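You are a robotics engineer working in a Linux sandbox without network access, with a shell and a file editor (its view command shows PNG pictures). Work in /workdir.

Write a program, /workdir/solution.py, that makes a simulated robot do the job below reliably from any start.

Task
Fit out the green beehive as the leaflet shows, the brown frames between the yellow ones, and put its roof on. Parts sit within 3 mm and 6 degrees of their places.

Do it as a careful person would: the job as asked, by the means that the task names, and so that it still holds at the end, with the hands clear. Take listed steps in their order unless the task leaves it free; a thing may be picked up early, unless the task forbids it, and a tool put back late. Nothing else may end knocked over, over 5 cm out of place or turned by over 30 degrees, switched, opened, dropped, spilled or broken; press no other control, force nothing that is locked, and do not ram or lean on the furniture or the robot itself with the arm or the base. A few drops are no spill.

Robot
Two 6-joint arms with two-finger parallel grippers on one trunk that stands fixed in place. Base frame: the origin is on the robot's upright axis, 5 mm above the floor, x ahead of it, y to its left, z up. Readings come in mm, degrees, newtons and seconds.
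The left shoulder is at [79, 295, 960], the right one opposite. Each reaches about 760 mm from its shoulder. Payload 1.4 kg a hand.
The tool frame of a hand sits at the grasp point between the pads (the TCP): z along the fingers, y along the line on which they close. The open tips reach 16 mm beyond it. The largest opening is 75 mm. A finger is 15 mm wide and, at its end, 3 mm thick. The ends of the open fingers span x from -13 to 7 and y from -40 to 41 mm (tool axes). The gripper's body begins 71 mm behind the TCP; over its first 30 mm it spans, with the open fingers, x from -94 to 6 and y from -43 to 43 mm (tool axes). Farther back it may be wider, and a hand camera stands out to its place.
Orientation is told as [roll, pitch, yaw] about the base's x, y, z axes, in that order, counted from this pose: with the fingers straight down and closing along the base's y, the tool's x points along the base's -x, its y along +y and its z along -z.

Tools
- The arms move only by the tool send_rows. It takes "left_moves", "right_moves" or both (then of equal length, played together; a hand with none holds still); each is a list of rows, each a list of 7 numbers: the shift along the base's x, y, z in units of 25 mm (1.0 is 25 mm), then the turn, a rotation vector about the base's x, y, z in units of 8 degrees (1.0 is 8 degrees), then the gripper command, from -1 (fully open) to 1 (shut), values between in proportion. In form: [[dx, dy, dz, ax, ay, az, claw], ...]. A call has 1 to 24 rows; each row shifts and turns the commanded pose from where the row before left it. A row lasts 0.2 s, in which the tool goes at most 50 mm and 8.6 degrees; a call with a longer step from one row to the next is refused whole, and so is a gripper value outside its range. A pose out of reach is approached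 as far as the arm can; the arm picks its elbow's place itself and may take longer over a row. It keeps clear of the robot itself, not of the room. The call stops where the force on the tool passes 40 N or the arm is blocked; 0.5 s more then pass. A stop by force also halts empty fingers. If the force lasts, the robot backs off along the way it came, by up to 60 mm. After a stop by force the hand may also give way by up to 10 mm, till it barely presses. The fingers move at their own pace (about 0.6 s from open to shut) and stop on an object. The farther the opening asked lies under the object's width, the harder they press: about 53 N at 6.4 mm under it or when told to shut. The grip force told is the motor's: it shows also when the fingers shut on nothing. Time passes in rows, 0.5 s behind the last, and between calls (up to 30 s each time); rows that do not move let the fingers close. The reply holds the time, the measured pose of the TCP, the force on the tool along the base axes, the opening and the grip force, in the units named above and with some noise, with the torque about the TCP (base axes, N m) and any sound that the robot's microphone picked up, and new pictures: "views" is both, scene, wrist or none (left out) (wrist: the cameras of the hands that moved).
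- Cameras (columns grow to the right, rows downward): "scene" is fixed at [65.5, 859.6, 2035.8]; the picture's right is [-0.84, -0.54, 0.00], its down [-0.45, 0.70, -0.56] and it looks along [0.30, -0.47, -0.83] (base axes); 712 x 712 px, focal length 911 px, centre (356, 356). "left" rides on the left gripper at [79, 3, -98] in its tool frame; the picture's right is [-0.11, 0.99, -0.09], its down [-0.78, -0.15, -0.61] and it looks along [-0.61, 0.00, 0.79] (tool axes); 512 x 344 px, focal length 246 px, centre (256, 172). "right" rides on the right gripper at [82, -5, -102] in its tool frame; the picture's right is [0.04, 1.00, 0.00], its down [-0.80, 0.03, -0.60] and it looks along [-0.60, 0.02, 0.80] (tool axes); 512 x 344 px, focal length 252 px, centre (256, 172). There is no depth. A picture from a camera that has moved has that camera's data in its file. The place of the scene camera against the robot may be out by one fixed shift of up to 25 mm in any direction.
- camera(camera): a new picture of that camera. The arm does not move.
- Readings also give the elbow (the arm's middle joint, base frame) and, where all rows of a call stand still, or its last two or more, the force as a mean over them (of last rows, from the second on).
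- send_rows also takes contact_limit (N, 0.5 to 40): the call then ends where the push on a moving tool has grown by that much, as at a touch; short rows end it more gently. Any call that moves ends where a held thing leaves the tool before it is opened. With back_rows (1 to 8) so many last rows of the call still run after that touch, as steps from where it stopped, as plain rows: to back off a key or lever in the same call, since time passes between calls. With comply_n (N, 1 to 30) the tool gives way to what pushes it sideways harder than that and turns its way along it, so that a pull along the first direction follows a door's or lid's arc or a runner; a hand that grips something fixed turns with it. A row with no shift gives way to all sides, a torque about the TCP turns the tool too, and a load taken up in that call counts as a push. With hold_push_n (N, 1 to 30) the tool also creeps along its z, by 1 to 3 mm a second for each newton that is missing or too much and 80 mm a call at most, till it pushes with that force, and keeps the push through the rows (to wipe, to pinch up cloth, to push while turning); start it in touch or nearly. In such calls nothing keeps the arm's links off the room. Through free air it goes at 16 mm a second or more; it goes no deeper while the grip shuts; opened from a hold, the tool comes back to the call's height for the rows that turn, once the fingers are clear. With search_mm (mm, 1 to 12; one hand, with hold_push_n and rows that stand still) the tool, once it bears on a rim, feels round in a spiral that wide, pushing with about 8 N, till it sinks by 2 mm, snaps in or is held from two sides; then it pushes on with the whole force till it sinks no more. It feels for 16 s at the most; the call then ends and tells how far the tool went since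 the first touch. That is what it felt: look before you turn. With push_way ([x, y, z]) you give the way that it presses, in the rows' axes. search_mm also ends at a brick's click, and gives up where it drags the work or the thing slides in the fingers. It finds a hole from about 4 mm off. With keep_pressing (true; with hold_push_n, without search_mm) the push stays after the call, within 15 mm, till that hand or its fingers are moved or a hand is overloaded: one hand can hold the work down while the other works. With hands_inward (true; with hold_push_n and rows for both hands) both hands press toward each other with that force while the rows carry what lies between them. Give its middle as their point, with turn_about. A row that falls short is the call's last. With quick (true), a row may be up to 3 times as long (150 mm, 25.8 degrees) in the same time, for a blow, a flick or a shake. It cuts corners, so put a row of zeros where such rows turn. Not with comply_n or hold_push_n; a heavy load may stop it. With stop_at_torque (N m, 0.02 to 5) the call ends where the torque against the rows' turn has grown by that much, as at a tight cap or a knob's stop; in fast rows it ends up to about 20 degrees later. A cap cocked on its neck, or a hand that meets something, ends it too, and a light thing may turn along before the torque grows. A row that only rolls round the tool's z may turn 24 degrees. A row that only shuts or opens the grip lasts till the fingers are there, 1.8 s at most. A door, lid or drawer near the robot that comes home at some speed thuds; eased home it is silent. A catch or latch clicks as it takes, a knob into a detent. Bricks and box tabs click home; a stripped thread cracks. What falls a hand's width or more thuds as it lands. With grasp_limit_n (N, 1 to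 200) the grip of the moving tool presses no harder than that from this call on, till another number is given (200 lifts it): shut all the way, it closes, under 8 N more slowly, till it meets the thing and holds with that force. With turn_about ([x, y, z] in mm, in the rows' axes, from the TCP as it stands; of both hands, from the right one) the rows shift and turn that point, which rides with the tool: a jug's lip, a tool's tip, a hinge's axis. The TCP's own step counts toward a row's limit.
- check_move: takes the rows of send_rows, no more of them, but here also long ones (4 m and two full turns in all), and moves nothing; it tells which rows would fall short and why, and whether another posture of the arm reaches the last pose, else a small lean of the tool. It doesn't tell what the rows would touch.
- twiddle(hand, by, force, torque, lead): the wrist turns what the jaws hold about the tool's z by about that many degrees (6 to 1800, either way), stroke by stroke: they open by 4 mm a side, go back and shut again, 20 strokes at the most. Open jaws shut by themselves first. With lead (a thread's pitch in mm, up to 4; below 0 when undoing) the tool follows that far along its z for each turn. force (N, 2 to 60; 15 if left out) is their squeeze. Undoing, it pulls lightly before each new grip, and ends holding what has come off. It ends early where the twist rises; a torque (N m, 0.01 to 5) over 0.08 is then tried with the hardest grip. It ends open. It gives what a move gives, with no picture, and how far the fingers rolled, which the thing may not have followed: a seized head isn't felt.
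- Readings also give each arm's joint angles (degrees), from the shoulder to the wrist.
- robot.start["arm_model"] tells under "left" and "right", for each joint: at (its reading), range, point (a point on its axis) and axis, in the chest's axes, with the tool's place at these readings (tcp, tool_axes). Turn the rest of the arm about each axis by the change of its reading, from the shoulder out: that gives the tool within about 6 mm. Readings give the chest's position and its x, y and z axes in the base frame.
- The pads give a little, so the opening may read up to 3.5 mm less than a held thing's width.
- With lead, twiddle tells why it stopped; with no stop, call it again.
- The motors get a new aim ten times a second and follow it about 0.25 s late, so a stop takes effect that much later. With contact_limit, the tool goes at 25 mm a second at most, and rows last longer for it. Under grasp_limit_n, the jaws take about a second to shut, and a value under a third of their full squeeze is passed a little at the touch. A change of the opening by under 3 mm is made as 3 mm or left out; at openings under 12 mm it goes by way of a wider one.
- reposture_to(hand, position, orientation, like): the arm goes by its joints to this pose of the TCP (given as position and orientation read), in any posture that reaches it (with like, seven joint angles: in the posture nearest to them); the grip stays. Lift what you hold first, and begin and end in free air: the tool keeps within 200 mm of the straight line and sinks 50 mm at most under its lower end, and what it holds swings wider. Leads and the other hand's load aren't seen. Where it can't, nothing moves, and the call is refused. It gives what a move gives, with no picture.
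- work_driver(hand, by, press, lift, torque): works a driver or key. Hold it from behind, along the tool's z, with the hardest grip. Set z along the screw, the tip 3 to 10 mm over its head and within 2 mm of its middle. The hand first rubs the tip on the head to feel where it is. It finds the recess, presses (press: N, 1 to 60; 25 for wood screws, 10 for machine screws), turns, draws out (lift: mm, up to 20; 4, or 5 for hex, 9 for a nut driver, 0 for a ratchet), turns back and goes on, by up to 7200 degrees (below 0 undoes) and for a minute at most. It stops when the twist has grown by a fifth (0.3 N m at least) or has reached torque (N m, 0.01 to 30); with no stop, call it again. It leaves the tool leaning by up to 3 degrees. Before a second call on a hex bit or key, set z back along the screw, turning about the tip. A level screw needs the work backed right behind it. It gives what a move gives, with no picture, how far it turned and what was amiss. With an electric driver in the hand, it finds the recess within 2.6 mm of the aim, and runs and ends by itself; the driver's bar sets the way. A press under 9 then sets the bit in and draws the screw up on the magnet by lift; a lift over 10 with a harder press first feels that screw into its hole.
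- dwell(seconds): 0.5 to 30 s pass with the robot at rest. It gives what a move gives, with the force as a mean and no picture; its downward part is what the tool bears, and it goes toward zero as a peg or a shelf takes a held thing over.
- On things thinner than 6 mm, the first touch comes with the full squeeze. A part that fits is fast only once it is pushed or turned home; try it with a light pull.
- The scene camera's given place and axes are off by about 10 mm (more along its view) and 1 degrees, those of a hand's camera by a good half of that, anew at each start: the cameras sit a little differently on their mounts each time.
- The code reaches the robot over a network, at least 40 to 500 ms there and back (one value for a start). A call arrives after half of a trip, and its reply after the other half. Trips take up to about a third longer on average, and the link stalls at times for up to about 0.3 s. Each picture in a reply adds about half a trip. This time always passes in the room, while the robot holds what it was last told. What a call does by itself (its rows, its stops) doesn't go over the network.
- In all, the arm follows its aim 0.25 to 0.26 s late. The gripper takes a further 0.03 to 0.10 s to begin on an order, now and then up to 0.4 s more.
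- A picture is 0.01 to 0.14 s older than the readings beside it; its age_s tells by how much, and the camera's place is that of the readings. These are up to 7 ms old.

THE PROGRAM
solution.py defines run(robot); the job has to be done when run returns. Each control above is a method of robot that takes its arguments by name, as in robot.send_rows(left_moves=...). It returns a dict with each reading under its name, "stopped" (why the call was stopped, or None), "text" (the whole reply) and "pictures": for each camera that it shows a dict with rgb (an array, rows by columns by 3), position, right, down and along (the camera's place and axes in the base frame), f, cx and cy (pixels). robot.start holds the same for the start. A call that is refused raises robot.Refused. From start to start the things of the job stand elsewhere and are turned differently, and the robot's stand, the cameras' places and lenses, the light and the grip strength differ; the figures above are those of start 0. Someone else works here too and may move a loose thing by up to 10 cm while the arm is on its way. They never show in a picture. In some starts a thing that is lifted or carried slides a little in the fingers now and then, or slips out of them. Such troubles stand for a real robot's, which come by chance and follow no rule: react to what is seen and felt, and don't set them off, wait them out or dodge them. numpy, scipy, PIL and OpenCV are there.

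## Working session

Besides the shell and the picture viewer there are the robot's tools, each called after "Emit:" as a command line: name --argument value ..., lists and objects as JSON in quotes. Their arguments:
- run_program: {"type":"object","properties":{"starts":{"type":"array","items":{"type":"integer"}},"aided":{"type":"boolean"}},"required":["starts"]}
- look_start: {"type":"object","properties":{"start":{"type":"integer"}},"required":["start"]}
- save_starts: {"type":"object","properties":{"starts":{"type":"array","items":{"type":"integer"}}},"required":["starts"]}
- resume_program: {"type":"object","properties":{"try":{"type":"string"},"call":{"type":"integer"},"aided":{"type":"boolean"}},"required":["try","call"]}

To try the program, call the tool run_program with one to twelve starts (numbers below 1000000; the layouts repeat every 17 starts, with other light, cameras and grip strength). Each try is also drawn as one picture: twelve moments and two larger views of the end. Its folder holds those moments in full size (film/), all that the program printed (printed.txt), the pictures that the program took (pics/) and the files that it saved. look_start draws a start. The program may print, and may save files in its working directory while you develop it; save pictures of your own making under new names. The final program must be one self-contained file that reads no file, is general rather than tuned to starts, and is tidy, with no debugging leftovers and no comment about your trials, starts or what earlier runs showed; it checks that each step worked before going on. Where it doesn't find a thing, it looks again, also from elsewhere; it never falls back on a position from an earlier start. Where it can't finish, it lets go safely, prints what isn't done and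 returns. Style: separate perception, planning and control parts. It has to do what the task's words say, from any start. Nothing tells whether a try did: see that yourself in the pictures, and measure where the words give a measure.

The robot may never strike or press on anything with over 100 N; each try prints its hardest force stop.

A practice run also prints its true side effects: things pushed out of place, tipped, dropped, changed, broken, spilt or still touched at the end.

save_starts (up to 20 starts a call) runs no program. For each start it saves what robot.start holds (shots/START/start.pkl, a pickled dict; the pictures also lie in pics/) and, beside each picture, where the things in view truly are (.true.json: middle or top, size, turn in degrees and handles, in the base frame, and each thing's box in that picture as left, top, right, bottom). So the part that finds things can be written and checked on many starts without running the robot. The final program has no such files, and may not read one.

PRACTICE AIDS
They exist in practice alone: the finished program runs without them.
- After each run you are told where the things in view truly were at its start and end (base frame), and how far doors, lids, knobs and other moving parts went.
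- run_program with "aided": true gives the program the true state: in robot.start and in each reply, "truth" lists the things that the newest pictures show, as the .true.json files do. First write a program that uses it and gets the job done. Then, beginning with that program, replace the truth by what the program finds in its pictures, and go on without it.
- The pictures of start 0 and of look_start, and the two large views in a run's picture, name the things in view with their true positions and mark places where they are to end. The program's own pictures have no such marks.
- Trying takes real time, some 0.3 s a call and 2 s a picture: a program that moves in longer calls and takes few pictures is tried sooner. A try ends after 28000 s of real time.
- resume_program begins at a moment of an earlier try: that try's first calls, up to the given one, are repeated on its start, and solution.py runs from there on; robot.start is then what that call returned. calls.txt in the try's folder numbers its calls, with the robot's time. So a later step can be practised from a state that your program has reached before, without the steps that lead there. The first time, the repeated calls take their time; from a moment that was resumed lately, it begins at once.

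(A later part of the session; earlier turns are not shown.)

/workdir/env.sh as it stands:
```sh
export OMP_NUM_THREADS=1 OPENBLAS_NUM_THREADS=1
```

```bash
cd /workdir; cat src/c_belief.py
```

```text
# ======================================================================================================
# Perception: what is believed about the arms, the cameras and the things
# ======================================================================================================

USUAL_TABLE_HEIGHT = 740.0


class Belief:
    """The mean and covariance of all unknowns. Each owner of some of them holds a slot."""

    def __init__(self):
        self.mean, self.cov = np.zeros(0), np.zeros((0, 0))

    def add(self, spread, mean=0.0):
        first = len(self.mean)
        self.mean = np.r_[self.mean, np.broadcast_to(mean, len(spread))]
        self.cov = block_diag(self.cov, np.diag(np.square(spread)))
        return slice(first, len(self.mean))

    def fade(self, slot, kept, fresh):
        """Keeps the share `kept` of a slot's value and adds the covariance `fresh`."""
        self.mean[slot] *= kept
        self.cov[slot] *= kept
        self.cov[:, slot] *= kept
        self.cov[slot, slot] += fresh

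    def observe(self, slopes, misses, noise):
        """Takes in measurements, told by how much they miss what was expected."""
        doubt = slopes @ self.cov @ slopes.T + noise
        gain = np.linalg.solve(doubt, slopes @ self.cov).T
        self.mean, self.cov = self.mean + gain @ misses, self.cov - gain @ doubt @ gain.T

    def columns(self, slot, block):
        out = np.zeros((len(block), len(self.mean)))
        out[:, slot] = block
        return out


class Frame:
    """An uncertain pose, fixed to its parent or, with none, to the table."""

    def __init__(self, belief):
        self.belief, self.slot = belief, belief.add(np.zeros(6))
        self.parent, self.anchor = None, None

    @property
    def known(self):
        return self.anchor is not None and (self.parent is None or self.parent.known)

    @property
    def local_pose(self):
        return self.anchor @ moved(self.belief.mean[self.slot])

    @property
    def pose(self):
        return self.parent.pose @ self.local_pose if self.parent else self.local_pose

    def jacobian(self):
        """How the frame moves in the world, as a twist, with each unknown."""
        own = self.belief.columns(self.slot, adjoint(self.pose))
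        return own + self.parent.jacobian() if self.parent else own

    def put(self, pose, spread, parent=None, about=None):
        self.parent, self.anchor = parent, inverse(parent.pose) @ pose if parent else pose
        self.belief.fade(self.slot, 0, 0)
        self.loosen(spread, about)

    def loosen(self, spread, about=None):
        """Adds doubt, in mm and degrees, along the axes of `about`; else along the world's axes."""
        about = placed(self.pose[:3, 3]) if about is None else about
        root = adjoint(inverse(self.pose) @ about) * np.multiply(spread, [1, 1, 1, DEG, DEG, DEG])
        self.belief.fade(self.slot, 1, root @ root.T)


class Thing(Frame):
    def __init__(self, belief, name, scale_slot):
        super().__init__(belief)
        self.name, self.scale_slot = name, scale_slot
        self.misses = 0

    @property
    def shape(self):
        return SHAPES[self.name]

    @property
    def scale(self):
        return self.belief.mean[self.scale_slot][0]

    @property
    def skin(self):
        return self.shape.skin * self.scale

    @property
    def corners(self):
        return grid(*self.shape.bounds.T) * self.scale

    @property
    def middle_pose(self):
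        return self.pose @ placed(self.shape.middle * self.scale)

    @property
    def middle(self):
        return self.middle_pose[:3, 3]

    @property
    def stack(self):
        """The thing with all that it rests on."""
        return [self] + (self.parent.stack if isinstance(self.parent, Thing) else [])

    def stir(self, amount):
        """Adds the doubt, of about so many mm, that comes of being held or touched."""
        if isinstance(self.parent, ArmModel):
            self.loosen(amount * np.array([1, 0.3, 1, 0.5, 1.5, 0.5]), self.parent.pose @ placed(PAD_MIDDLE))
        else:
            tips, turns = 0.5 * (self.parent is not None), 45 / self.shape.radius
            self.loosen(amount * np.array([1, 1, tips, tips * turns, tips * turns, turns]), placed(self.middle))


def overlap(first, first_pose, second, second_pose):
    """How deep two things at these poses reach into each other; below 0, how far they are apart."""
    pairs = (first, first_pose), (second, second_pose)
    return -min(solid.shape.distance(carry(inverse(place) @ pose, thing.skin) / solid.scale).min()
                for (thing, pose), (solid, place) in (pairs, pairs[::-1]))


@dataclass
class Posture:
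    joints: np.ndarray
    gap: float
    play: float = 0.0  # where in its free play the first joint lies, from -1 to 1
    strain: np.ndarray = 0.0  # the torques that the joints bear beside the arm's weight


class ArmModel:
    """Where an arm truly is, given its readings. As a frame it stands for the tool."""

    WOBBLE = np.r_[[1.3] * 3, [0.2 * DEG] * 3]
    PLAY = 0.15 * DEG
    GIVE = np.array([0, 0.045, 0.025, 0.45, 0.6, 0]) * DEG  # for a N m
    known = True

    def __init__(self, belief, hand, base):
        self.belief, self.hand = belief, hand
        self.foot = Frame(belief)
        self.foot.put(base.pose @ placed(SHOULDERS[hand]) @ turned(1, -0.7 * DEG), (15, 10, 6, 0.2, 0.5, 0.1), base)
        self.zeros = belief.add(np.array([0.6, 0.6, 0.5, 3, 2.2, 2.5]) * DEG)
        self.give = belief.add(np.array([0, 0.03, 0.03, 0.25, 0.3, 0]) * DEG, self.GIVE)
        self.play = belief.add([0.08 * DEG], self.PLAY)
        self.tool_error = belief.add([1.5] * 3 + [0.4 * DEG] * 3, (0.6, 0, -1, 0, 0, 0))
        self.wobble = belief.add(self.WOBBLE)
        self.posture = None
        self.camera_mount = None

    def trust_reading(self):
        """The errors of the foot and the joints mostly cancel at the fingertips, in an easy posture."""
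        read = self.foot.parent.pose @ placed(SHOULDERS[self.hand]) @ link_frames(self.posture.joints)[6]
        slopes = (adjoint(placed(-read[:3, 3])) @ (self.jacobian() - self.foot.parent.jacobian()))[:3]
        self.belief.observe(slopes, (read - self.pose)[:3, 3], np.diag([3, 5, 3]) ** 2)

    def take_posture(self, posture):
        """The error that the model leaves is alike in postures that are near each other."""
        if self.posture is not None:
            way = length(posture.joints - self.posture.joints)
            kept = np.exp(-way ** 2 - 0.06 * min(1, way / (0.5 * DEG)))
            self.belief.fade(self.wobble, kept, np.diag((1 - kept ** 2) * self.WOBBLE ** 2))
        self.posture = posture

    def _bend(self, joints):
        mean, torques = self.belief.mean, gravity_torques(link_frames(joints))
        bend = mean[self.zeros] + mean[self.give] * (torques + self.posture.strain)
        bend[..., 0] += mean[self.play][0] * self.posture.play
        bend[..., 3:5] += 0.1 * DEG * np.tanh(torques[..., 3:5] / 0.03)
        return bend

    def _tool_offset(self):
        return moved(self.belief.mean[self.tool_error] + self.belief.mean[self.wobble])

    def frames(self, joints):
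        frames = self.foot.pose @ link_frames(joints + self._bend(joints))
        frames[..., 6, :, :] = frames[..., 6, :, :] @ self._tool_offset()
        return frames

    def joints_for(self, tool):
        """The readings at which the tool truly has these poses."""
        true = solve_joints(inverse(self.foot.pose) @ tool @ inverse(self._tool_offset()))
        return true - self._bend(true - self._bend(true))

    @property
    def pose(self):
        return self.frames(self.posture.joints)[6]

    def jacobian(self):
        frames = self.frames(self.posture.joints)
        twists, out = joint_twists(frames).T, self.foot.jacobian()
        out[:, self.zeros] = twists
        out[:, self.give] = twists * (gravity_torques(frames) + self.posture.strain)
        out[:, self.play] = twists[:, :1] * self.posture.play
        out[:, self.tool_error] = out[:, self.wobble] = adjoint(frames[6])
        return out

    def velocities(self, spots):
        """For each joint: how points of the world that ride on the tool move as it turns."""
        twists = joint_twists(self.frames(self.posture.joints))[:, None]
        return twists[..., :3] + np.cross(twists[..., 3:], spots)

    def balls(self, joints, gap):
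        """Middles and radii of balls that fill the arm; those of the links come first."""
        frames = self.frames(joints)
        groups = {**LINK_BALLS, 6: gripper_balls(gap, self.camera_mount[:3, 3])}
        middles = [carry(frames[..., link, :, :], balls[:, :3]) for link, balls in groups.items()]
        return np.concatenate(middles, -2), np.concatenate([balls[:, 3] for balls in groups.values()])


class World:
    """The robot and the things on the table."""

    def __init__(self):
        self.belief = belief = Belief()
        self.base = Frame(belief)
        self.base.put(placed(-USUAL_TABLE_HEIGHT * Z), (0, 0, 12, 0, 0, 0))
        self.arms = {hand: ArmModel(belief, hand, self.base) for hand in SIDES}
        self.scene_camera = Frame(belief)
        kit_scale, holder_scale = belief.add([0.05], 1), belief.add([0.05], 1)
        names = [name for name in SHAPES if 'frame' not in name] + ['any frame'] * 4
        self.things = [Thing(belief, name, holder_scale if name == 'holder' else kit_scale) for name in names]
        self.table = np.array([[400.0, 0], [500, -200], [500, 200]])  # corners of what is known to be table

    def __getitem__(self, name):
        return self.named(name)[0]

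    def named(self, name):
        return [thing for thing in self.things if thing.name == name]

    def known(self):
        return [thing for thing in self.things if thing.known]

    def family(self, parent):
        """A thing with all that rests in or on it."""
        return [parent] + [thing for child in self.known() if child.parent is parent
                           for thing in self.family(child)]

    def overlaps(self, thing, pose):
        """How deep the thing, at that pose, would reach into each of its neighbours."""
        middle = carry(pose, thing.corners).mean(0)
        return {other: overlap(thing, pose, other, other.pose) for other in self.known() if thing not in other.stack
                and length(other.middle - middle) < 1.1 * (other.shape.radius + thing.shape.radius)}

    def bearer(self, thing, pose, least_depth):
        """The biggest neighbour into which the thing, at that pose, would reach so deep; or None."""
        return max((other for other, depth in self.overlaps(thing, pose).items() if depth > least_depth),
                   key=lambda other: other.shape.radius, default=None)

    def let_fall(self, thing):
        """Puts a thing where it would come to rest if it fell straight down."""
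        for drop in np.arange(0, max(carry(thing.pose, thing.skin)[:, 2].min(), 1), 2):
            bearer = self.bearer(thing, placed(-(drop + 3) * Z) @ thing.pose, 2.5)
            if bearer:
                break
        thing.put(placed(-drop * Z) @ thing.pose, np.zeros(6), bearer)
        thing.loosen((4, 4, 3, 3, 3, 5), placed(thing.middle))

    def note_table(self):
        """Wherever things stand, there is table."""
        corners = [carry(thing.pose, thing.corners)[:, :2] for thing in self.known() if thing.parent is None]
        self.table = cv2.convexHull(np.vstack(corners + [self.table]).astype(np.float32))[:, 0]

    def overhang(self, points):
        """How far points lie beyond what is known to be table."""
        sides = unit(np.roll(self.table, -1, 0) - self.table) @ [[0, -1], [1, 0]]
        return (points[..., :2] @ sides.T - (self.table * sides).sum(1)).max(-1)

    def held_by(self, arm):
        return next((thing for thing in self.known() if thing.parent is arm), None)

    def other(self, arm):
        return next(other for other in self.arms.values() if other is not arm)

    def save(self):
        return self.belief.mean.copy(), self.belief.cov.copy(), [(t.parent, t.anchor) for t in self.things]

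    def restore(self, saved):
        self.belief.mean, self.belief.cov = saved[0].copy(), saved[1].copy()
        for thing, (parent, anchor) in zip(self.things, saved[2]):
            thing.parent, thing.anchor = parent, anchor

    @contextmanager
    def supposing(self, thing, pose):
        """Thinks of a thing as standing elsewhere for a while."""
        now = self.save()
        thing.put(pose, np.zeros(6))
        try:
            yield
        finally:
            self.restore(now)

    @contextmanager
    def at(self, postures):
        """Thinks of the arms as in these postures for a while."""
        now = {hand: arm.posture for hand, arm in self.arms.items()}
        for hand, arm in self.arms.items():
            arm.take_posture(postures[hand])
        try:
            yield
        finally:
            for hand, arm in self.arms.items():
                arm.take_posture(now[hand])


def read_tool(reply, hand):
    """The tool pose as the motors tell it, from the foot of the arm."""
    rotation = Rotation.from_euler('xyz', reply[hand + '_orientation'], degrees=True).as_matrix()
    return placed(reply[hand + '_position'] - SHOULDERS[hand], rotation @ np.diag([-1, 1, -1]))


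def read_joints(reply, hand):
    """The joint angles, made finer than their rounded readings with the help of the tool's."""
    side, angles = SIDES[hand], reply[hand + '_joint angles']
    joints = DEG * np.array([-side * angles[0], angles[1], angles[3], angles[4],
                             side * (angles[5] - 90), side * angles[6]])
    frames = link_frames(joints)
    weights = np.array([10, 10, 10, 1e3, 1e3, 1e3])
    slopes = joint_twists(inverse(frames[6]) @ frames) * weights
    miss = twist_of(inverse(frames[6]) @ read_tool(reply, hand)) * weights
    return joints + np.linalg.solve(slopes @ slopes.T + 2e6 * np.eye(6), slopes @ miss)


def read_camera(shot):
    """The pose that a picture's data give its camera in the base frame."""
    axes = np.transpose([shot['right'], shot['down'], shot['along']])
    return placed(shot['position'], Rotation.from_matrix(axes).as_matrix())
```

```bash
cd /workdir; sed -n 1,420p src/d_vision.py
```

```text
# ======================================================================================================
# Perception: pictures and the edges in them
# ======================================================================================================

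# A surface is a material on a face that is turned up (even index) or is not (odd index).
SURFACE_MEAN = np.array([look[side] for look in MATERIALS.values() for side in (0, 1)], np.float32)
SURFACE_SPREAD = np.repeat(np.array([look[2] for look in MATERIALS.values()], np.float32), 2, 0)
TABLE_SURFACE, ROBOT_SURFACE = 0, 2 * MATERIAL_INDEX['robot']
LOOK_AXES = np.array([[1 / 3, 1, 0], [1 / 3, -1, 1], [1 / 3, 0, -1]], np.float32)


def look_of(colours):
    return np.log(np.clip(colours, 0, 1) + np.float32(0.08)) @ LOOK_AXES


class Picture:
    """A picture from a camera that sits at `mount` on `carrier`, an arm or a fixed frame."""

    def __init__(self, shot, carrier, mount, postures=None, palette=SURFACE_MEAN):
        self.colours = np.sqrt(cv2.GaussianBlur(np.asarray(shot['rgb'], np.float32) ** 2, (0, 0), 0.6)) / 255
        self.focal, self.centre = shot['f'], np.array([shot['cx'], shot['cy']]) - 0.5
        self.size = np.array(self.colours.shape[1::-1])
        self.carrier, self.mount, self.postures = carrier, mount, postures
        self.hidden = np.zeros(self.colours.shape[:2], np.uint8)
        self.surface_mean = palette.copy()

    @property
    def pose(self):
        return self.carrier.pose @ self.mount

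    def pixels(self, points):
        """Where points that are given in the camera's frame show."""
        return points[..., :2] / np.maximum(points[..., 2:], 1) * self.focal + self.centre

    def rays(self, pixels):
        return unit(np.c_[(pixels - self.centre) / self.focal, np.ones(len(pixels))])

    def shows(self, points):
        pixels = self.pixels(points)
        inside = (points[:, 2] > 30) & (pixels > 4).all(1) & (pixels < self.size - 5).all(1)
        columns, rows = pixels[inside].astype(int).T
        inside[inside] = self.hidden[rows, columns] == 0
        return inside

    def sees(self, points, camera, scene):
        """Which points of the world nothing hides from the camera."""
        visible = self.shows(carry(inverse(camera), points))
        ways = points[visible] - camera[:3, 3]
        visible[visible] = cast_rays(camera[:3, 3], unit(ways), scene)[0] > length(ways) - 3
        return visible

    def looks_at(self, points, camera):
        columns, rows = np.round(self.pixels(carry(inverse(camera), points))).astype(int).T
        return look_of(self.colours[rows, columns])

    def sample(self, pixels, manner=cv2.INTER_LINEAR):
        return cv2.remap(self.colours, pixels.astype(np.float32), None, manner, borderMode=cv2.BORDER_REPLICATE)

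    def likeness(self, looks, surface):
        apart = (((looks - self.surface_mean[surface]) / SURFACE_SPREAD[surface]) ** 2).sum(-1)
        # Whatever lies beyond the table counts as table, so any colour is a little like it.
        return 1 / np.square(np.square(1 + apart / 8)) + np.float32(0.06) * (surface == TABLE_SURFACE)

    def rather(self, looks, surface, rival):
        """From 0 to 1: how much the looks are those of `surface` and not of `rival`."""
        own = self.likeness(looks, surface)
        return own / (own + 0.3 * self.likeness(looks, rival) + 0.04)

    def hide_block(self, corners, rim):
        corners = corners[corners[:, 2] > 10]
        if len(corners) > 2:
            hull = cv2.convexHull(np.round(self.pixels(corners)).astype(np.int32))
            cv2.fillConvexPoly(self.hidden, hull, 1)
            cv2.polylines(self.hidden, [hull], True, 1, 2 * rim)

    def hide_robot(self, world):
        view = inverse(self.pose)
        for arm in world.arms.values():
            own = arm is self.carrier
            for block in gripper_blocks(arm.posture.gap):
                self.hide_block(carry(view @ arm.pose, block), 3 if own else 5)
            middles, radii = arm.balls(arm.posture.joints, arm.posture.gap)
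            for middle, radius in zip(carry(view, middles), radii):
                if middle[2] > 1.2 * radius and radius > (35 if own else 8):
                    self.hide_block(middle + 1.1 * radius * unit(grid(*[(-1, 0, 1)] * 3)), 1)
        self.hide_block(carry(view @ world.base.pose, grid(*np.linspace(*TRUNK, 9).T)), 1)

    def learn_table_colour(self):
        points = carry(inverse(self.pose), grid(range(280, 760, 12), range(-450, 500, 12), [0]))
        points = points[self.shows(points)]
        if len(points) > 150:
            looks = look_of(self.sample(self.pixels(points)[None]))[0]
            usual = self.likeness(looks, TABLE_SURFACE) - 0.059
            for _ in range(6):
                weights = (self.likeness(looks, TABLE_SURFACE) - 0.059) ** 2 * usual ** 0.2 * np.exp(looks[:, 0])
                self.surface_mean[TABLE_SURFACE, 1:] = weights @ looks[:, 1:] / weights.sum()


def find_palette(world, pictures):
    """The looks of the surfaces to the camera that took the pictures. Those not seen get its colour cast."""
    scene, materials, shifts = [(thing, thing.pose) for thing in world.known()], [], []
    for picture in pictures:
        with world.at(picture.postures):
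            camera = picture.pose
        rays = picture.rays(grid(*(range(0, size, 4) for size in picture.size)))
        rays = rays[picture.shows(100 * rays)]
        surfaces = cast_rays(camera[:3, 3], rays @ camera[:3, :3].T, scene)[1]
        materials.append(surfaces // 2)
        shifts.append(picture.looks_at(100 * rays, np.eye(4))[:, 1:] - SURFACE_MEAN[surfaces, 1:])
    materials, shifts = np.concatenate(materials), np.vstack(shifts)
    own = {material: np.median(shifts[materials == material], 0) for material in range(1, len(MATERIALS))
           if (materials == material).sum() > 60}
    cast, palette = np.median([(0, 0), *own.values()], 0), SURFACE_MEAN.copy()
    palette[:, 1:] += np.repeat([0.3 * cast + 0.7 * own.get(index, cast) for index in range(len(MATERIALS))], 2, 0)
    return palette


def cast_rays(eye, rays, scene):
    """How far each ray goes among the (thing, pose) pairs of `scene`, and the surface that it meets."""
    depths = np.where(rays[:, 2] < 0, (eye[2] + 2) / np.maximum(-rays[:, 2], 1e-3), 1e6)
    normals, materials = np.tile(Z, (len(rays), 1)), np.zeros(len(rays), int)
    for thing, pose in scene:
        rotation, scale = pose[:3, :3], thing.scale
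        to_middle, radius = pose[:3, 3] + rotation @ thing.shape.middle * scale - eye, thing.shape.radius * scale
        along = rays @ to_middle
        near = np.flatnonzero((to_middle @ to_middle - along ** 2 < radius ** 2)
                              & (along > -radius) & (along - radius < depths))
        if len(near):
            depth, material, normal = thing.shape.cast((eye - pose[:3, 3]) @ rotation / scale,
                                                       rays[near] @ rotation)
            first = depth * scale < depths[near]
            near = near[first]
            depths[near], materials[near], normals[near] = depth[first] * scale, material[first], \
                normal[first] @ rotation.T
    return depths, 2 * materials + (normals[:, 2] < 0.6), normals


class Outline:
    """The edge points that a thing at `pose` would show, about `spacing` pixels apart.

    Each has its place on the thing, its pixel, a step across the edge (a pixel, or half a mm if that is
    more), the surfaces `width` steps to either side, and a weight that is small where another edge runs close by.
    """

    def __init__(self, picture, camera, thing, pose, scene, width=2.2, spacing=4.0):
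        self.picture, self.thing = picture, thing
        view, eye = inverse(camera) @ pose, camera[:3, 3]
        points, ways = thing.shape.edges(inverse(view)[:3, 3] / thing.scale)
        seen = carry(view, points * thing.scale)
        pixels = picture.pixels(seen)
        along = picture.pixels(seen + ways @ view[:3, :3].T) - pixels
        thinned = (np.arange(len(points)) * 0.618) % 1 < length(along) * Shape.SPACING / spacing
        keep = np.flatnonzero(thinned & picture.shows(seen))
        keep = keep[cast_rays(eye, unit(seen[keep]) @ camera[:3, :3].T, scene)[0] > length(seen[keep]) - 0.6]
        across = unit(along[keep]) @ [[0, 1], [-1, 0]] * np.maximum(0.5 * picture.focal / seen[keep, 2:], 1)
        probes = np.vstack([pixels[keep] + across * step for step in (-width, -0.4, 0.4, width)])
        depths, surfaces, normals = cast_rays(eye, picture.rays(probes) @ camera[:3, :3].T, scene)
        depths, surfaces, normals = depths.reshape(4, -1), surfaces.reshape(4, -1), normals.reshape(4, -1, 3)
        new_material = np.diff(surfaces // 2, axis=0) != 0
        new_face = new_material | (length(np.diff(normals, axis=0)) > 0.5)
        weights = np.where(~new_face[0] & ~new_face[2], 1, 0.25 * (new_material[1] & (new_material.sum(0) == 1)))
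        real = (new_face[1] | (np.abs(depths[1] - depths[2]) > 25)) & (weights > 0)
        self.points, self.pixels, self.across = points[keep][real], pixels[keep][real], across[real]
        self.sides, self.weights = surfaces[[0, 3]][:, real], weights[real] * np.where(new_material[1], 1, 0.5)[real]


def side_evidence(picture, sides, before, after):
    """From 0 to 1: whether these colours are those expected before and after an edge."""
    return (picture.rather(look_of(before), sides[0], sides[1]) + 0.04) \
        * (picture.rather(look_of(after), sides[1], sides[0]) + 0.04)


def rough_scores(outline, pixels, width):
    """For many placings (rows of `pixels`) of an outline: the summed evidence of edges within `width`."""
    before, after = (outline.picture.sample(pixels + side * width * outline.across) for side in BOTH_WAYS)
    contrast = (length(before - after) / (0.25 + np.maximum(before, after).max(-1))) ** 2
    return (side_evidence(outline.picture, outline.sides, before, after) * contrast / (contrast + 0.01)) \
        @ outline.weights


class Matches:
    """The few best edges that the picture has across each point of an outline, up to `reach` pixels off."""

    def __init__(self, outline, reach):
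        self.outline, self.gauge = outline, outline.across / length(outline.across)[:, None] ** 2
        step = 0.5 if reach < 8 else 1.0
        rim = round(2.5 / step)
        offsets = np.arange(-int(reach / step) - rim, int(reach / step) + rim + 1) * step
        line = outline.pixels[:, None] + outline.across[:, None] * offsets[:, None]
        along = outline.across[:, None, ::-1] * (1, -1)
        colours = sum(outline.picture.sample(line + along * aside, cv2.INTER_CUBIC) for aside in (-1.2, 0, 1.2)) / 3
        # A lens blurs the light, which is about the square of the colour, so an edge lies where that is steepest.
        slope, light_slope = (length(np.gradient(values, step, axis=1)) for values in (colours, colours ** 2))
        before, here, after = (light_slope[:, rim + i:len(offsets) - rim + i] for i in (-1, 0, 1))
        contrast = (slope / (0.25 + colours.max(2)))[:, rim:-rim] ** 2
        evidence = side_evidence(outline.picture, outline.sides[..., None], colours[:, :-2 * rim],
                                 colours[:, 2 * rim:])
        evidence *= contrast / (contrast + 0.002) * (here >= before) * (here > after)
        peaks = offsets[rim:-rim] + step * np.clip((before - after) / np.minimum(before + after - 2 * here, -1e-9),
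                                                   -1, 1) / 2
        best = np.argsort(-evidence, 1)[:, :4]
        self.offsets, self.evidence = np.take_along_axis(peaks, best, 1), np.take_along_axis(evidence, best, 1)

    def pull(self, pixels, blur):
        """For the points now at `pixels`: how far off the edges lie, and how much each counts."""
        misses = self.offsets - ((pixels - self.outline.pixels) * self.gauge).sum(1)[:, None]
        odds = self.evidence * np.exp(-0.5 * (misses / blur) ** 2)
        total = odds.sum(1)
        return (odds * misses).sum(1) / (total + 1e-12), total / (total + 0.1) * self.outline.weights

    def slopes(self, seen):
        """How far across its edge each point moves in the picture for a mm in the camera's frame."""
        gauge = self.gauge
        return np.c_[gauge, -(gauge * seen[:, :2]).sum(1) / seen[:, 2]] * self.outline.picture.focal / seen[:, 2:]


def find_camera_mount(shots, told):
    """Where a hand's camera sits in the tool frame, from pictures of its open fingers."""
    picture = Picture({**shots[0], 'rgb': np.mean([shot['rgb'] for shot in shots], 0)}, None, told)
    z, back, front, thickness = FINGER[:-1].T
    rim = np.vstack([np.c_[front, FULL_GAP / 2 + thickness, z][::-1], np.c_[back, 0 * z + FULL_GAP / 2, z][:5]])
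    half = np.vstack([np.linspace(a, b, 9)[1:-1] for a, b in zip(rim, rim[1:])])
    ways = np.repeat(unit(np.diff(rim, axis=0)), 7, 0)
    points, ways = np.vstack([half, half * (1, -1, 1)]), np.vstack([ways, ways * (-1, 1, -1)])

    def outline_from(mount):
        pixels, ahead = (picture.pixels(carry(inverse(mount), spots)) for spots in (points, points + ways))
        return SimpleNamespace(picture=picture, pixels=pixels, across=unit(ahead - pixels) @ [[0, 1], [-1, 0]],
                               sides=np.tile([[ROBOT_SURFACE], [TABLE_SURFACE]], len(points)),
                               weights=np.ones(len(points)))

    mounts = placed(grid(np.arange(-22, 23, 2), np.arange(-14, 15, 2), np.arange(-22, 23, 2))) @ told
    mount = mounts[rough_scores(outline_from(told), picture.pixels(carry(inverse(mounts), points)), 4).argmax()]
    stiffness = np.diag([6.0 ** -2] * 3 + [(0.3 * DEG) ** -2] * 3)
    for reach in (7, 3):
        matches = Matches(outline_from(mount), reach)
        for blur in np.geomspace(0.5 * reach, 0.8, 6):
            seen = carry(inverse(mount), points)
            misses, weights = matches.pull(picture.pixels(seen), blur)
            slopes = -np.c_[matches.slopes(seen), np.cross(seen, matches.slopes(seen))]
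            weighted = slopes.T * weights * 0.3 / blur ** 2
            mount = mount @ moved(np.linalg.solve(weighted @ slopes + stiffness,
                                                  weighted @ misses - stiffness @ twist_of(inverse(told) @ mount)))
    return mount


# ======================================================================================================
# Perception: following the things, and finding them
# ======================================================================================================

@dataclass
class Support:
    """How many edge points of a thing were expected in a picture, and how many were found."""
    expected: float = 0.0
    found: float = 0.0

    def __add__(self, other):
        return Support(self.expected + other.expected, self.found + other.found)

    @property
    def share(self):
        return self.found / (self.expected + 2)

    @property
    def merit(self):
        return self.found - 0.6 * self.expected

    def under(self, share):
        return self.expected > 20 and self.share < share

    def beats(self, other):
        return self.share > max(other.share + 0.07, 0.5) and self.found > other.found + 3


def total(supports):
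    return sum(supports, Support())


def support_for(things, findings):
    """The things' summed Support in the findings of several pictures."""
    return total(finding.get(thing, Support()) for finding in findings for thing in things)


class Tracker:
    """Corrects the belief by the edges that a picture shows."""

    def __init__(self, world):
        self.world, self.belief = world, world.belief
        self.random = np.random.default_rng(0)

    def outlines(self, picture, things, **manner):
        camera, poses = picture.pose, {thing: thing.pose for thing in self.world.known()}
        outlines = [Outline(picture, camera, thing, poses[thing], poses.items(), **manner) for thing in things]
        return [outline for outline in outlines if outline.weights.sum() > 4]

    def absorb(self, picture, things=None, least_share=0.35):
        """Returns each thing's Support. A picture that fits badly as a whole leaves the belief as it was."""
        with self.world.at(picture.postures):
            outlines = self.outlines(picture, things or self.world.known())
            links = {outline.thing: self._link(picture, outline.thing) for outline in outlines}
            doubts = {outline.thing: self._doubt(outline, links[outline.thing]) for outline in outlines}
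            before, supports, things = self.belief.mean.copy(), {}, list(links)
            if not things:
                return supports
            if max(doubts.values()) > 4:
                self._align_roughly(picture, {thing: links[thing] for thing in things if doubts[thing] > 3},
                                    max(doubts.values()))
            for reach in (7, 3):
                matches = [Matches(outline, reach) for outline in self.outlines(picture, things)]
                for blur in np.geomspace(0.45 * reach, 0.8, 5):
                    gain = self._step(picture, matches, links, blur, before, supports)
                things = [thing for thing in things if supports.get(thing, Support()).share > 0.25]
            if total(supports.values()).share > least_share:
                self.belief.cov = (gain + gain.T) / 2
            else:
                self.belief.mean = before
            return supports

    def _link(self, picture, thing):
        """How the thing's pose against the camera, about its middle, and its size go with the unknowns."""
        motion = adjoint(inverse(thing.middle_pose)) @ (thing.jacobian() - picture.carrier.jacobian())
        return np.vstack([motion, self.belief.columns(thing.scale_slot, [[1]])])

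    def _doubt(self, outline, link):
        """By about how many pixels the outline may be off."""
        thing, picture = outline.thing, outline.picture
        variances = np.diag(link @ self.belief.cov @ link.T)
        spread = np.sqrt(variances[:3].sum() + variances[3:].sum() * thing.shape.radius ** 2 / 2)
        return spread * picture.focal / max(length(thing.middle - picture.pose[:3, 3]), thing.shape.radius)

    def _align_roughly(self, picture, links, doubt):
        """Moves the mean to the best of many draws from the belief, drawn ever closer round the best."""
        values, vectors = np.linalg.eigh(self.belief.cov)
        root, view = vectors * np.sqrt(np.maximum(values, 0)), inverse(picture.pose)
        spread, best = 1.2, np.zeros((1, len(root)))
        outlines = self.outlines(picture, list(links), width=4, spacing=9)
        while spread * doubt > 1.5:
            draws = np.vstack([best, np.resize(best, (400, len(root)))
                               + spread * self.random.normal(size=(400, len(root))) @ root.T])
            scores = np.zeros(len(draws))
            for outline in outlines:
                thing, changes = outline.thing, draws @ links[outline.thing].T
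                points = outline.points * (thing.scale + changes[:, 6:, None]) - thing.shape.middle * thing.scale
                pixels = picture.pixels(carry(view @ thing.middle_pose @ moved(changes[:, :6]), points))
                scores += rough_scores(outline, pixels, np.clip(0.4 * spread * doubt, 2.5, 8))
            spread, best = 0.6 * spread, draws[np.argsort(-scores)[:8]]
        self.belief.mean = self.belief.mean + best[0]

    def _step(self, picture, all_matches, links, blur, before, supports):
        """One Gauss-Newton step of the Kalman update; returns the covariance that would follow."""
        belief, view = self.belief, inverse(picture.pose)
        information, push = np.zeros_like(belief.cov), np.zeros_like(before)
        for matches in all_matches:
            outline, thing = matches.outline, matches.outline.thing
            to_camera, arms = view @ thing.middle_pose, (outline.points - thing.shape.middle) * thing.scale
            seen = carry(to_camera, arms)
            misses, weights = matches.pull(picture.pixels(seen), blur)
            supports[thing] = Support(outline.weights.sum(), weights.sum())
            slopes = matches.slopes(seen) @ to_camera[:3, :3]
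            slopes = np.c_[slopes, np.cross(arms, slopes), (slopes * outline.points).sum(1)]
            weighted = slopes.T * weights / blur ** 2
            # The edge points of one thing err together by this much, however many they are.
            common = (0.15 + 0.2 * length(to_camera[:3, 3]) / picture.focal) \
                / np.r_[1, 1, 1, [thing.shape.radius] * 3, thing.shape.radius / 2]
            weighted = links[thing].T @ np.linalg.solve(np.eye(7) + weighted @ slopes * common ** 2, weighted)
            information += weighted @ slopes @ links[thing]
            push += weighted @ misses
        gain = np.linalg.solve(np.eye(len(before)) + belief.cov @ information, belief.cov)
        belief.mean = before + gain @ (push + information @ (belief.mean - before))
        return gain


WORK_AREA = np.array([[200.0, -620], [860, 680]])
UPRIGHT = np.eye(4)[None]


def around(point, reach):
    return point[:2] + np.array([[-reach], [reach]])


class Finder:
    """Looks in some pictures for a thing, with all that rests in it, where the belief does not have it."""

    CELL = 5.0
    FREEDOM = np.array([1, 1, 0, 0, 0, 1])

    def __init__(self, tracker, thing, pictures, least_share=0.58):
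        self.world, self.tracker, self.thing, self.least_share = tracker.world, tracker, thing, least_share
        self.step = 2 + thing.shape.radius / 18
        start = self.world.save()
        thing.put(np.eye(4), np.zeros(6))
        self.group = {member: member.pose for member in self.world.family(thing)}
        self.world.restore(start)
        self.scene = [(other, other.pose) for other in self.world.known() if other not in self.group]
        self.cameras = {}
        for picture in pictures:
            with self.world.at(picture.postures):
                self.cameras[picture] = picture.pose
        self.world.restore(start)

    def find(self, area=WORK_AREA, rests=UPRIGHT, beacon=None, spots=None):
        """Puts the thing where the pictures show it and returns True, or changes nothing.

        `rests` are the ways in which it may lie on the table. It is sought at `spots`, or else where the
        colour of `beacon` shows, which is the thing itself or the one in its middle.
        """
        fits = []
        for guess, views in self._guesses(area, rests, beacon or self.thing, spots):
            about = placed(carry(guess, self.thing.shape.core[None] * self.thing.scale)[0])
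            fits += [self._fit(pose, views) for pose in (guess, about @ turned(2, np.pi) @ inverse(about) @ guess)]
            if max(support.share for support, _ in fits) > 0.72:
                break
        return self._take_best(fits)

    def find_shifted(self):
        """Like `find`, for a thing that somebody has pushed along the table."""
        rest, spacing = self.thing.pose, 10 * self.step
        shifts = np.arange(-round(110 / spacing), round(110 / spacing) + 1) * spacing
```

```bash
cd /workdir; sed -n 420,740p src/d_vision.py
```

```text
        shifts = np.arange(-round(110 / spacing), round(110 / spacing) + 1) * spacing
        guesses = [self._best_pose(self.thing.middle + shift, rest, [0]) for shift in grid(shifts, shifts, [0])]
        return self._take_best([self._fit(pose, views) for score, pose, views in
                                sorted(guesses, key=lambda guess: -guess[0])[:2] if score > 0.1])

    def _on_ground(self, points):
        return points * (1, 1, 0)

    def _take_best(self, fits):
        fits = [fit for fit in fits if fit[0].share > self.least_share and fit[0].found > 15]
        if fits:
            self.world.restore(max(fits, key=lambda fit: fit[0].merit)[1])
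            for member in self.group:
                member.misses = 0
        return bool(fits)

    def _fit(self, guess, views):
        """The support that a guess finds, and the belief that would follow from it."""
        world, thing, start = self.world, self.thing, self.world.save()
        for _ in range(2):
            world.restore(start)
            thing.put(guess, np.zeros(6))
            thing.loosen(self.FREEDOM * np.repeat((2 + thing.shape.radius / 20, 6), 3), placed(thing.middle))
            support = total(total(self.tracker.absorb(picture, list(self.group)).values()) for picture in views)
            guess, fitted = thing.pose, world.save()
            if not 0.45 < support.share < 0.72:
                break
        if self._fill(guess, views) < 0.3 or self._cuts_into_others(guess):
            support = Support()
        world.restore(start)
        return support, fitted

    def _fill(self, pose, views):
        """From 0 to 1: how well the colours within the outline are those of the thing."""
        thing, votes = self.thing, [0]
        points = carry(pose, grid(*np.linspace(*thing.shape.bounds, 9)[1:-1].T) * thing.scale)
        for picture in views:
            camera = self.cameras[picture]
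            seen = points[picture.shows(carry(inverse(camera), points))]
            rays = unit(seen - camera[:3, 3])
            far, behind, _ = cast_rays(camera[:3, 3], rays, self.scene)
            near, surfaces, _ = cast_rays(camera[:3, 3], rays, [(member, pose @ place)
                                                                for member, place in self.group.items()])
            votes += list(picture.rather(picture.looks_at(seen, camera), surfaces, behind)[near < far - 1])
        return np.mean(votes)

    def _cuts_into_others(self, pose):
        return any(overlap(self.thing, pose, other, place) > 3 for other, place in self.scene)

    def _guesses(self, area, rests, beacon, spots):
        """Likely poses, the better ones sooner, each with the pictures that show it well."""
        ranked = [spots or self._spots(beacon, rest @ self.group[beacon], area) for rest in rests]
        for first in range(0, 12, 3):
            guesses = [self._best_pose(spot, rest) for rest, spots in zip(rests, ranked)
                       for spot in spots[first:first + 3]]
            for score, pose, views in sorted(guesses, key=lambda guess: -guess[0])[:3]:
                if score > 0.1:
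                    yield pose, views

    def _spots(self, thing, pose, area):
        """Places where the colour of the thing's first solid shows at that solid's height."""
        shape, surface = thing.shape, 2 * thing.shape.material[0]
        corners = carry(pose, grid(*zip(shape.low[0], shape.high[0])) * thing.scale)
        xs, ys = (np.arange(low, high, self.CELL) for low, high in area.T)
        points = self._on_ground(grid(xs, ys, [0])) + corners[:, 2].max() * Z
        votes, counts = np.zeros(len(points)), np.full(len(points), 0.5)
        for picture, camera in self.cameras.items():
            index = np.flatnonzero(picture.shows(carry(inverse(camera), points)))
            ways = points[index] - camera[:3, 3]
            depths, behind, _ = cast_rays(camera[:3, 3], unit(ways), self.scene)
            looks, open_to_view = picture.looks_at(points[index], camera), depths > length(ways) - 3
            own = np.maximum(picture.likeness(looks, surface), 0.5 * picture.likeness(looks, surface + 1))
            votes[index] += open_to_view * own / (own + 2 * picture.likeness(looks, behind) + 0.1)
            counts[index] += open_to_view
        size = np.sqrt(np.ptp(corners[:, :2], axis=0).prod())
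        inner, outer = (np.divide(*(cv2.GaussianBlur(sums.reshape(len(xs), -1), (0, 0), blur / self.CELL).ravel()
                                    for sums in (votes, counts))) for blur in (size / 3, size))
        # The more of the kit is known, the less likely the rest lies far outside of it.
        beyond = self.world.overhang(points) - 40 * (len(self.world.things) - len(self.scene))
        heat, spots = (inner - outer) * np.interp(beyond, (0, 100), (1, 0.3)), []
        while len(spots) < 12 and heat.max() > 0.006:
            spots.append(points[heat.argmax()])
            heat[length(points - spots[-1]) < 0.5 * size + 15] = 0
        return spots

    def _best_views(self, spot):
        """Four pictures that show the spot large, and from different sides."""
        pictures, cameras = list(self.cameras), np.array(list(self.cameras.values()))
        round_it = spot + grid((-1, 0, 1), (-1, 0, 1), [0]) * self.thing.shape.radius / 2
        ways = cameras[:, :3, 3] - spot
        worth = np.array([picture.sees(round_it, camera, self.scene).mean() ** 2 * picture.focal
                          for picture, camera in self.cameras.items()]) / length(ways) * (0.5 + unit(ways)[:, 2])
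        views = []
        while len(views) < 4 and worth.max() > 0:
            views.append(pictures[worth.argmax()])
            worth *= np.minimum(length(unit(ways) - unit(ways)[worth.argmax()]) / 0.7, 1)
        return views

    def _best_pose(self, spot, rest, headings=np.arange(0, 360, 15) * DEG):
        """Tries the headings and a grid of shifts round the spot."""
        shape, views, step = self.thing.shape, self._best_views(spot), self.step
        shifts = grid(range(-5, 6), range(-5, 6), [0]) * step
        rest = placed(carry(rest, shape.core[None] * self.thing.scale)[0] * (-1, -1, 0)) @ rest
        symmetric = (shape.kind == POST).all() and abs(rest[2, 2]) > 0.9
        best, foot = (0, None, views), np.median(self._on_ground(spot + shifts), 0)
        for heading in headings[:1 if symmetric else None]:
            pose = placed(foot) @ turned(2, heading) @ rest
            members = [(member, pose @ place) for member, place in self.group.items()]
            found, expected = np.zeros(len(shifts)), 6
            for picture in views[:3]:
                camera = self.cameras[picture]
                width = np.clip(0.8 * step * picture.focal / length(spot - camera[:3, 3]), 2.5, 7)
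                for member, place in members:
                    outline = Outline(picture, camera, member, place, members + self.scene, width, 2 * width)
                    if len(outline.points):
                        seen = carry(inverse(camera), carry(place, outline.points * member.scale) + shifts[:, None])
                        found += rough_scores(outline, picture.pixels(seen), width)
                        expected += outline.weights.sum()
            if found.max() / expected > best[0]:
                best = found.max() / expected, placed(shifts[found.argmax()]) @ pose, views
        return best


class FallenFinder(Finder):
    """Looks for a thing that may lie on any of its sides, and on other things."""

    FREEDOM = np.array([1, 1, 1, 1.3, 1.3, 1])

    def find_near(self, reach):
        thing = self.thing
        rests = [placed(-carry(turn, thing.skin)[:, 2].min() * Z) @ turn for turn in thing.shape.rests()]
        if not self.find(around(thing.middle, reach), rests):
            return False
        thing.put(thing.pose, np.full(6, 1.5), self.world.bearer(thing, thing.pose, -2.5), placed(thing.middle))
        return True

    def _on_ground(self, points):
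        sky = points.mean(0) + 1e4 * Z
        rays = unit(points - sky)
        return sky + rays * np.minimum(cast_rays(sky, rays, self.scene)[0], -sky[2] / rays[:, 2])[:, None]


class Inventory:
    """Finds the whole kit as it is laid out before the job."""

    ORDER = ('hive', 'crown board', 'feeder', 'rack', 'roof', 'landing board', 'feed bung', 'cell plug',
             'entrance slide', 'vent slide', 'holder', 'float')
    HANGING = (0.6, 1.5, 0.5, 0.2, 0.4, 0.6)

    def __init__(self, eyes):
        self.eyes, self.world, self.tracker = eyes, eyes.world, eyes.tracker
        self.first_doubt = self.world.belief.cov.copy()

    def missing(self):
        return [name for name in self.ORDER if not self.world[name].known]

    def complete(self, pictures, least_share):
        searches = {'rack': self._find_rack, 'entrance slide': self._find_slide, 'vent slide': self._find_slide,
                    'holder': self._find_holder}
        for name in self.missing():
            found = searches.get(name, Finder.find)(Finder(self.tracker, self.world[name], pictures, least_share))
            self.world.note_table()
            if found and name in ('hive', 'rack'):
                self._refit(pictures)
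        self._refit(pictures)

    def _refit(self, pictures):
        """Searching reads the same pictures many times, so the belief is built anew from one reading."""
        self.world.belief.cov = self.first_doubt.copy()
        for thing in self.world.known():
            if thing.parent is self.world['rack']:
                thing.put(thing.parent.pose @ thing.anchor, self.HANGING, thing.parent, thing.middle_pose)
            else:
                thing.loosen((2, 2, 0.7, 1, 1, 2) if 'slide' in thing.name else (5, 5, 0, 0, 0, 2))
        for picture in sorted(pictures, key=self._edge_count, reverse=True):
            self.tracker.absorb(picture, least_share=0.55)
        self.eyes.learn_colours(pictures)

    def _edge_count(self, picture):
        with self.world.at(picture.postures):
            return sum(outline.weights.sum() for outline in self.tracker.outlines(picture, self.world.known()))

    def _find_rack(self, finder):
        rack, frames, excluder = finder.thing, self.world.named('any frame'), self.world['excluder']
        rack.put(np.eye(4), np.zeros(6))
        for part, place in zip(frames + [excluder], [(-76, 0, 20), (-38, 0, 20), (38, 0, 20), (76, 0, 20), (0, 0, 9)]):
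            part.put(placed(np.multiply(place, part.scale)), self.HANGING, rack)
        rack.anchor = None
        if not Finder(self.tracker, rack, finder.cameras, finder.least_share).find(beacon=excluder):
            return False
        frames.sort(key=lambda frame: self._yellowness(frame, finder.cameras))
        for frame, name in zip(frames, ['brood frame'] * 2 + ['honey frame'] * 2):
            frame.name = name
        return True

    def _yellowness(self, frame, cameras):
        points = carry(frame.pose, grid((-3, 3), range(-50, 51, 10), [106]) * frame.scale)
        scene, votes = [(thing, thing.pose) for thing in self.world.known()], [0]
        yellow, brown = 2 * MATERIAL_INDEX['yellow'], 2 * MATERIAL_INDEX['brown']
        for picture, camera in cameras.items():
            looks = picture.looks_at(points[picture.sees(points, camera, scene)], camera)
            votes += list(picture.rather(looks, yellow, brown) - picture.rather(looks, brown, yellow))
        return np.mean(votes)

    def _slides(self):
        return [thing for thing in self.world.known() if 'slide' in thing.name]

    def _find_slide(self, finder):
        """The slides stand near each other on the holder's base, in its slot or beside it."""
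        raised = placed([6 * Z])
        return any(finder.find(around(slide.middle, 90), raised) for slide in self._slides()) \
            or finder.find(rests=raised)

    def _find_holder(self, finder):
        """The holder is dark, but it must be under the slides, so less evidence will do."""
        slides, finder.least_share = self._slides(), 0.42
        if not slides or not finder.find(spots=[np.mean([slide.middle for slide in slides], 0) * (1, 1, 0.3)]):
            return False
        for slide in slides:
            slide.put(slide.pose, (1, 1, 0.7, 1, 1, 2), finder.thing)
        return True


class Eyes:
    """Takes pictures and keeps the belief up to date with them."""

    def __init__(self, robot, world):
        self.robot, self.world, self.tracker = robot, world, Tracker(world)
        told = world.base.pose @ read_camera(robot.start['pictures']['scene'])
        world.scene_camera.put(told, (14, 14, 18, 0.8, 0.8, 0.8), world.base)
        self.palettes, self.unseen = {}, set()

    def learn_colours(self, pictures):
        for carrier in {picture.carrier for picture in pictures}:
            taken = [picture for picture in pictures if picture.carrier is carrier]
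            self.palettes[carrier] = find_palette(self.world, taken)
            for picture in taken:
                picture.surface_mean[2:] = self.palettes[carrier][2:]

    def shoot(self, camera):
        postures = {hand: arm.posture for hand, arm in self.world.arms.items()}
        return {**self.robot.camera(camera=camera)['pictures'][camera], 'camera': camera, 'postures': postures}

    def develop(self, shot):
        arm = self.world.arms.get(shot['camera'])
        carrier, mount = (arm, arm.camera_mount) if arm else (self.world.scene_camera, np.eye(4))
        picture = Picture(shot, carrier, mount, shot['postures'], self.palettes.get(carrier, SURFACE_MEAN))
        with self.world.at(picture.postures):
            picture.hide_robot(self.world)
            picture.learn_table_colour()
        return picture

    def picture(self, camera):
        return self.develop(self.shoot(camera))

    def look(self, arms, needed=()):
        """Takes in pictures from the arms' cameras. The needed things are sought harder than the others."""
        pictures = [self.picture(arm.hand) for arm in arms]
        findings, strays = self._follow(pictures, needed), []
        for thing in self.world.known():
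            support = support_for([thing], findings)
            if support.under(0.38):
                thing.misses += 1
            elif support.share > 0.48:
                thing.misses = 0
            if thing.parent is None and thing.misses < 4 and support.under(0.55 if thing in needed else 0.35):
                strays.append(thing)
        if strays:
            self._find_shifted(strays, pictures + [self.picture('scene')])

    def check_table(self):
        """Lets the scene camera tell what has been moved. It is too far off to refine the rest."""
        picture, start = self.picture('scene'), self.world.save()
        supports = self.tracker.absorb(picture)
        self.world.restore(start)
        unseen = {thing for thing, support in supports.items() if thing.parent is None and support.under(0.35)}
        self._find_shifted(unseen - self.unseen, [picture])
        self.unseen = unseen

    def examine(self, thing, pictures, seat=None):
        """Returns the thing's Support. It counts as in the seat unless the pictures clearly say otherwise."""
        world, start = self.world, self.world.save()
        support = support_for([thing], self._follow(pictures, thing.stack))
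        if seat:
            elsewhere = world.save()
            world.restore(start)
            thing.put(seat.pose_for(thing, world), np.zeros(6), world[seat.host])
            thing.stir(1)
            seated = support_for([thing], self._follow(pictures, thing.stack[1:]))
            trace('examine', f'{support.share:.2f}/{support.expected:.0f} {seated.share:.2f}/{seated.expected:.0f}')
            if not support.beats(seated):
                return seated
            world.restore(elsewhere)
        return support

    def search(self, thing, pictures, reach):
        """Whether the pictures show the thing in a new place."""
        return thing.parent is None and Finder(self.tracker, thing, pictures).find_shifted() \
            or FallenFinder(self.tracker, thing, pictures).find_near(reach)

    def _follow(self, pictures, needed):
        """What the tracker finds in each picture. Needed things that fit badly may have slid."""
        world, start = self.world, self.world.save()
        findings, best = [self.tracker.absorb(picture) for picture in pictures], world.save()
        for amount in (3, 10):
            doubtful = [thing for thing in needed if any(support_for([thing], [each]).under(0.62) for each in findings)]
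            if doubtful:
                world.restore(start)
                for thing in doubtful:
                    thing.stir(amount)
                trial = [self.tracker.absorb(picture) for picture in pictures]
                if support_for(doubtful, trial).beats(support_for(doubtful, findings)):
                    findings, best = trial, world.save()
        world.restore(best)
        return findings

    def _find_shifted(self, things, pictures):
        for thing in things:
            was = thing.middle
            found = Finder(self.tracker, thing, pictures).find_shifted()
            trace('shifted?', thing.name, len(pictures), found, (thing.middle - was).round())
```

```bash
cd /workdir; . ./env.sh; cat tmp/t; grep -n -i "float" runs/018_start62/trace.txt | cut -c1-200 | head -40
```

```text
#!/bin/bash
awk -v a=$2 -v b=$3 '$1>=a && $1<=b' /workdir/runs/${1/_/_start}/trace.txt | sed 's/  */ /g; s/ cpu.*//' | cut -c1-${4:-125}
75:385 MOVE ('float', 'r32 w12 [0.0 0.0 70.6]', 0.7, 'seat') cpu 82 sim 750 wall 1030
76:394 SETBACK the float is not where it was
77:394 MOVE ('float', 'r32 w12 [0.0 0.0 70.6]', 0.7, 'seat') cpu 84 sim 774 wall 1055
78:407    before grasp [1.4 0.5 -0.0 0.6 0.2 -0.3] gap 34.6 float:73/154
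79:410    lifted [0.8 0.2 0.0 0.2 0.3 -0.0] gap 11.5 float:72/139
81:424     hover 83.7 aim [0. 0.] [0.8 2.2 85.5] [0.7 0.3 -0.3] max 86.2 hive:75/389,81/479 float:67/103,81/68
83:430     stroke [-0.5 4.4 83.4] [1.7 0.6 -0.1] max 85.0 hive:76/391,81/486 float:68/126,77/65
84:433     hover 83.7 aim [-0.4 -0.3] [0.6 1.0 90.6] [0.7 0.3 -0.1] max 91.3 hive:74/386,81/479 float:68/98,80/79
86:437     stroke [-0.4 1.8 74.0] [0.5 0.3 -0.1] max 74.5 hive:77/418,81/482 float:68/113,83/40
87:442     home None [-1.3 1.6 3.3] [0.9 0.4 0.1] max 4.1 hive:75/351,80/406 float:18/10,-
88:445     home 0 [-1.1 2.3 0.1] [0.9 0.4 0.2] max 1.0 hive:75/342,80/407 float:12/6,-
89:449     centred [-0.5 0.4 1.5] [0.4 0.3 0.2] max 2.0 hive:74/350,80/408 float:11/6,-
91:454   SEATED float [-0.5 -0.1 0.0 0.1 0.1 0.0] hive:77/463,80/446 feede:49/103,64/79 float:30/42,53/12
93:465 sought float 0.31/60 False [ 583. -174.   96.]
95:476 sought float 0.33/136 True [488. 159.  19.]
96:476   SEATED float [326.1 117.2 -79.2 114.9 -29.7 107.3] hive:77/572,78/369,75/278,82/501,82/385,81/302 feede:46/131,71/26,63/70,69/126,56/39,72/84 float:16/29,63/12,30/21,25/28,29/36,58/10
97:476 SETBACK the float does not sit right
104:518 MOVE ('float', 'l-72 w12 [0.0 0.0 70.7]', 16.1, 'table') cpu 148 sim 1077 wall 1477
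105:528 SETBACK the float is not where it was
106:538 sought float 0.47/130 False [488. 161.  17.]
107:550 sought float 0.46/273 False [488. 161.  17.]
108:550 SETBACK the float is lost
109:560 sought float 0.37/136 False [488. 162.  17.]
110:571 sought float 0.39/262 False [488. 162.  17.]
111:571 SETBACK the float is lost
112:580 sought float 0.43/112 False [488. 162.  17.]
113:592 sought float 0.44/233 False [489. 162.  17.]
114:592 SETBACK the float is lost
115:601 sought float 0.51/130 False [489. 162.  16.]
116:612 sought float 0.46/236 False [489. 162.  16.]
117:612 SETBACK the float is lost
```

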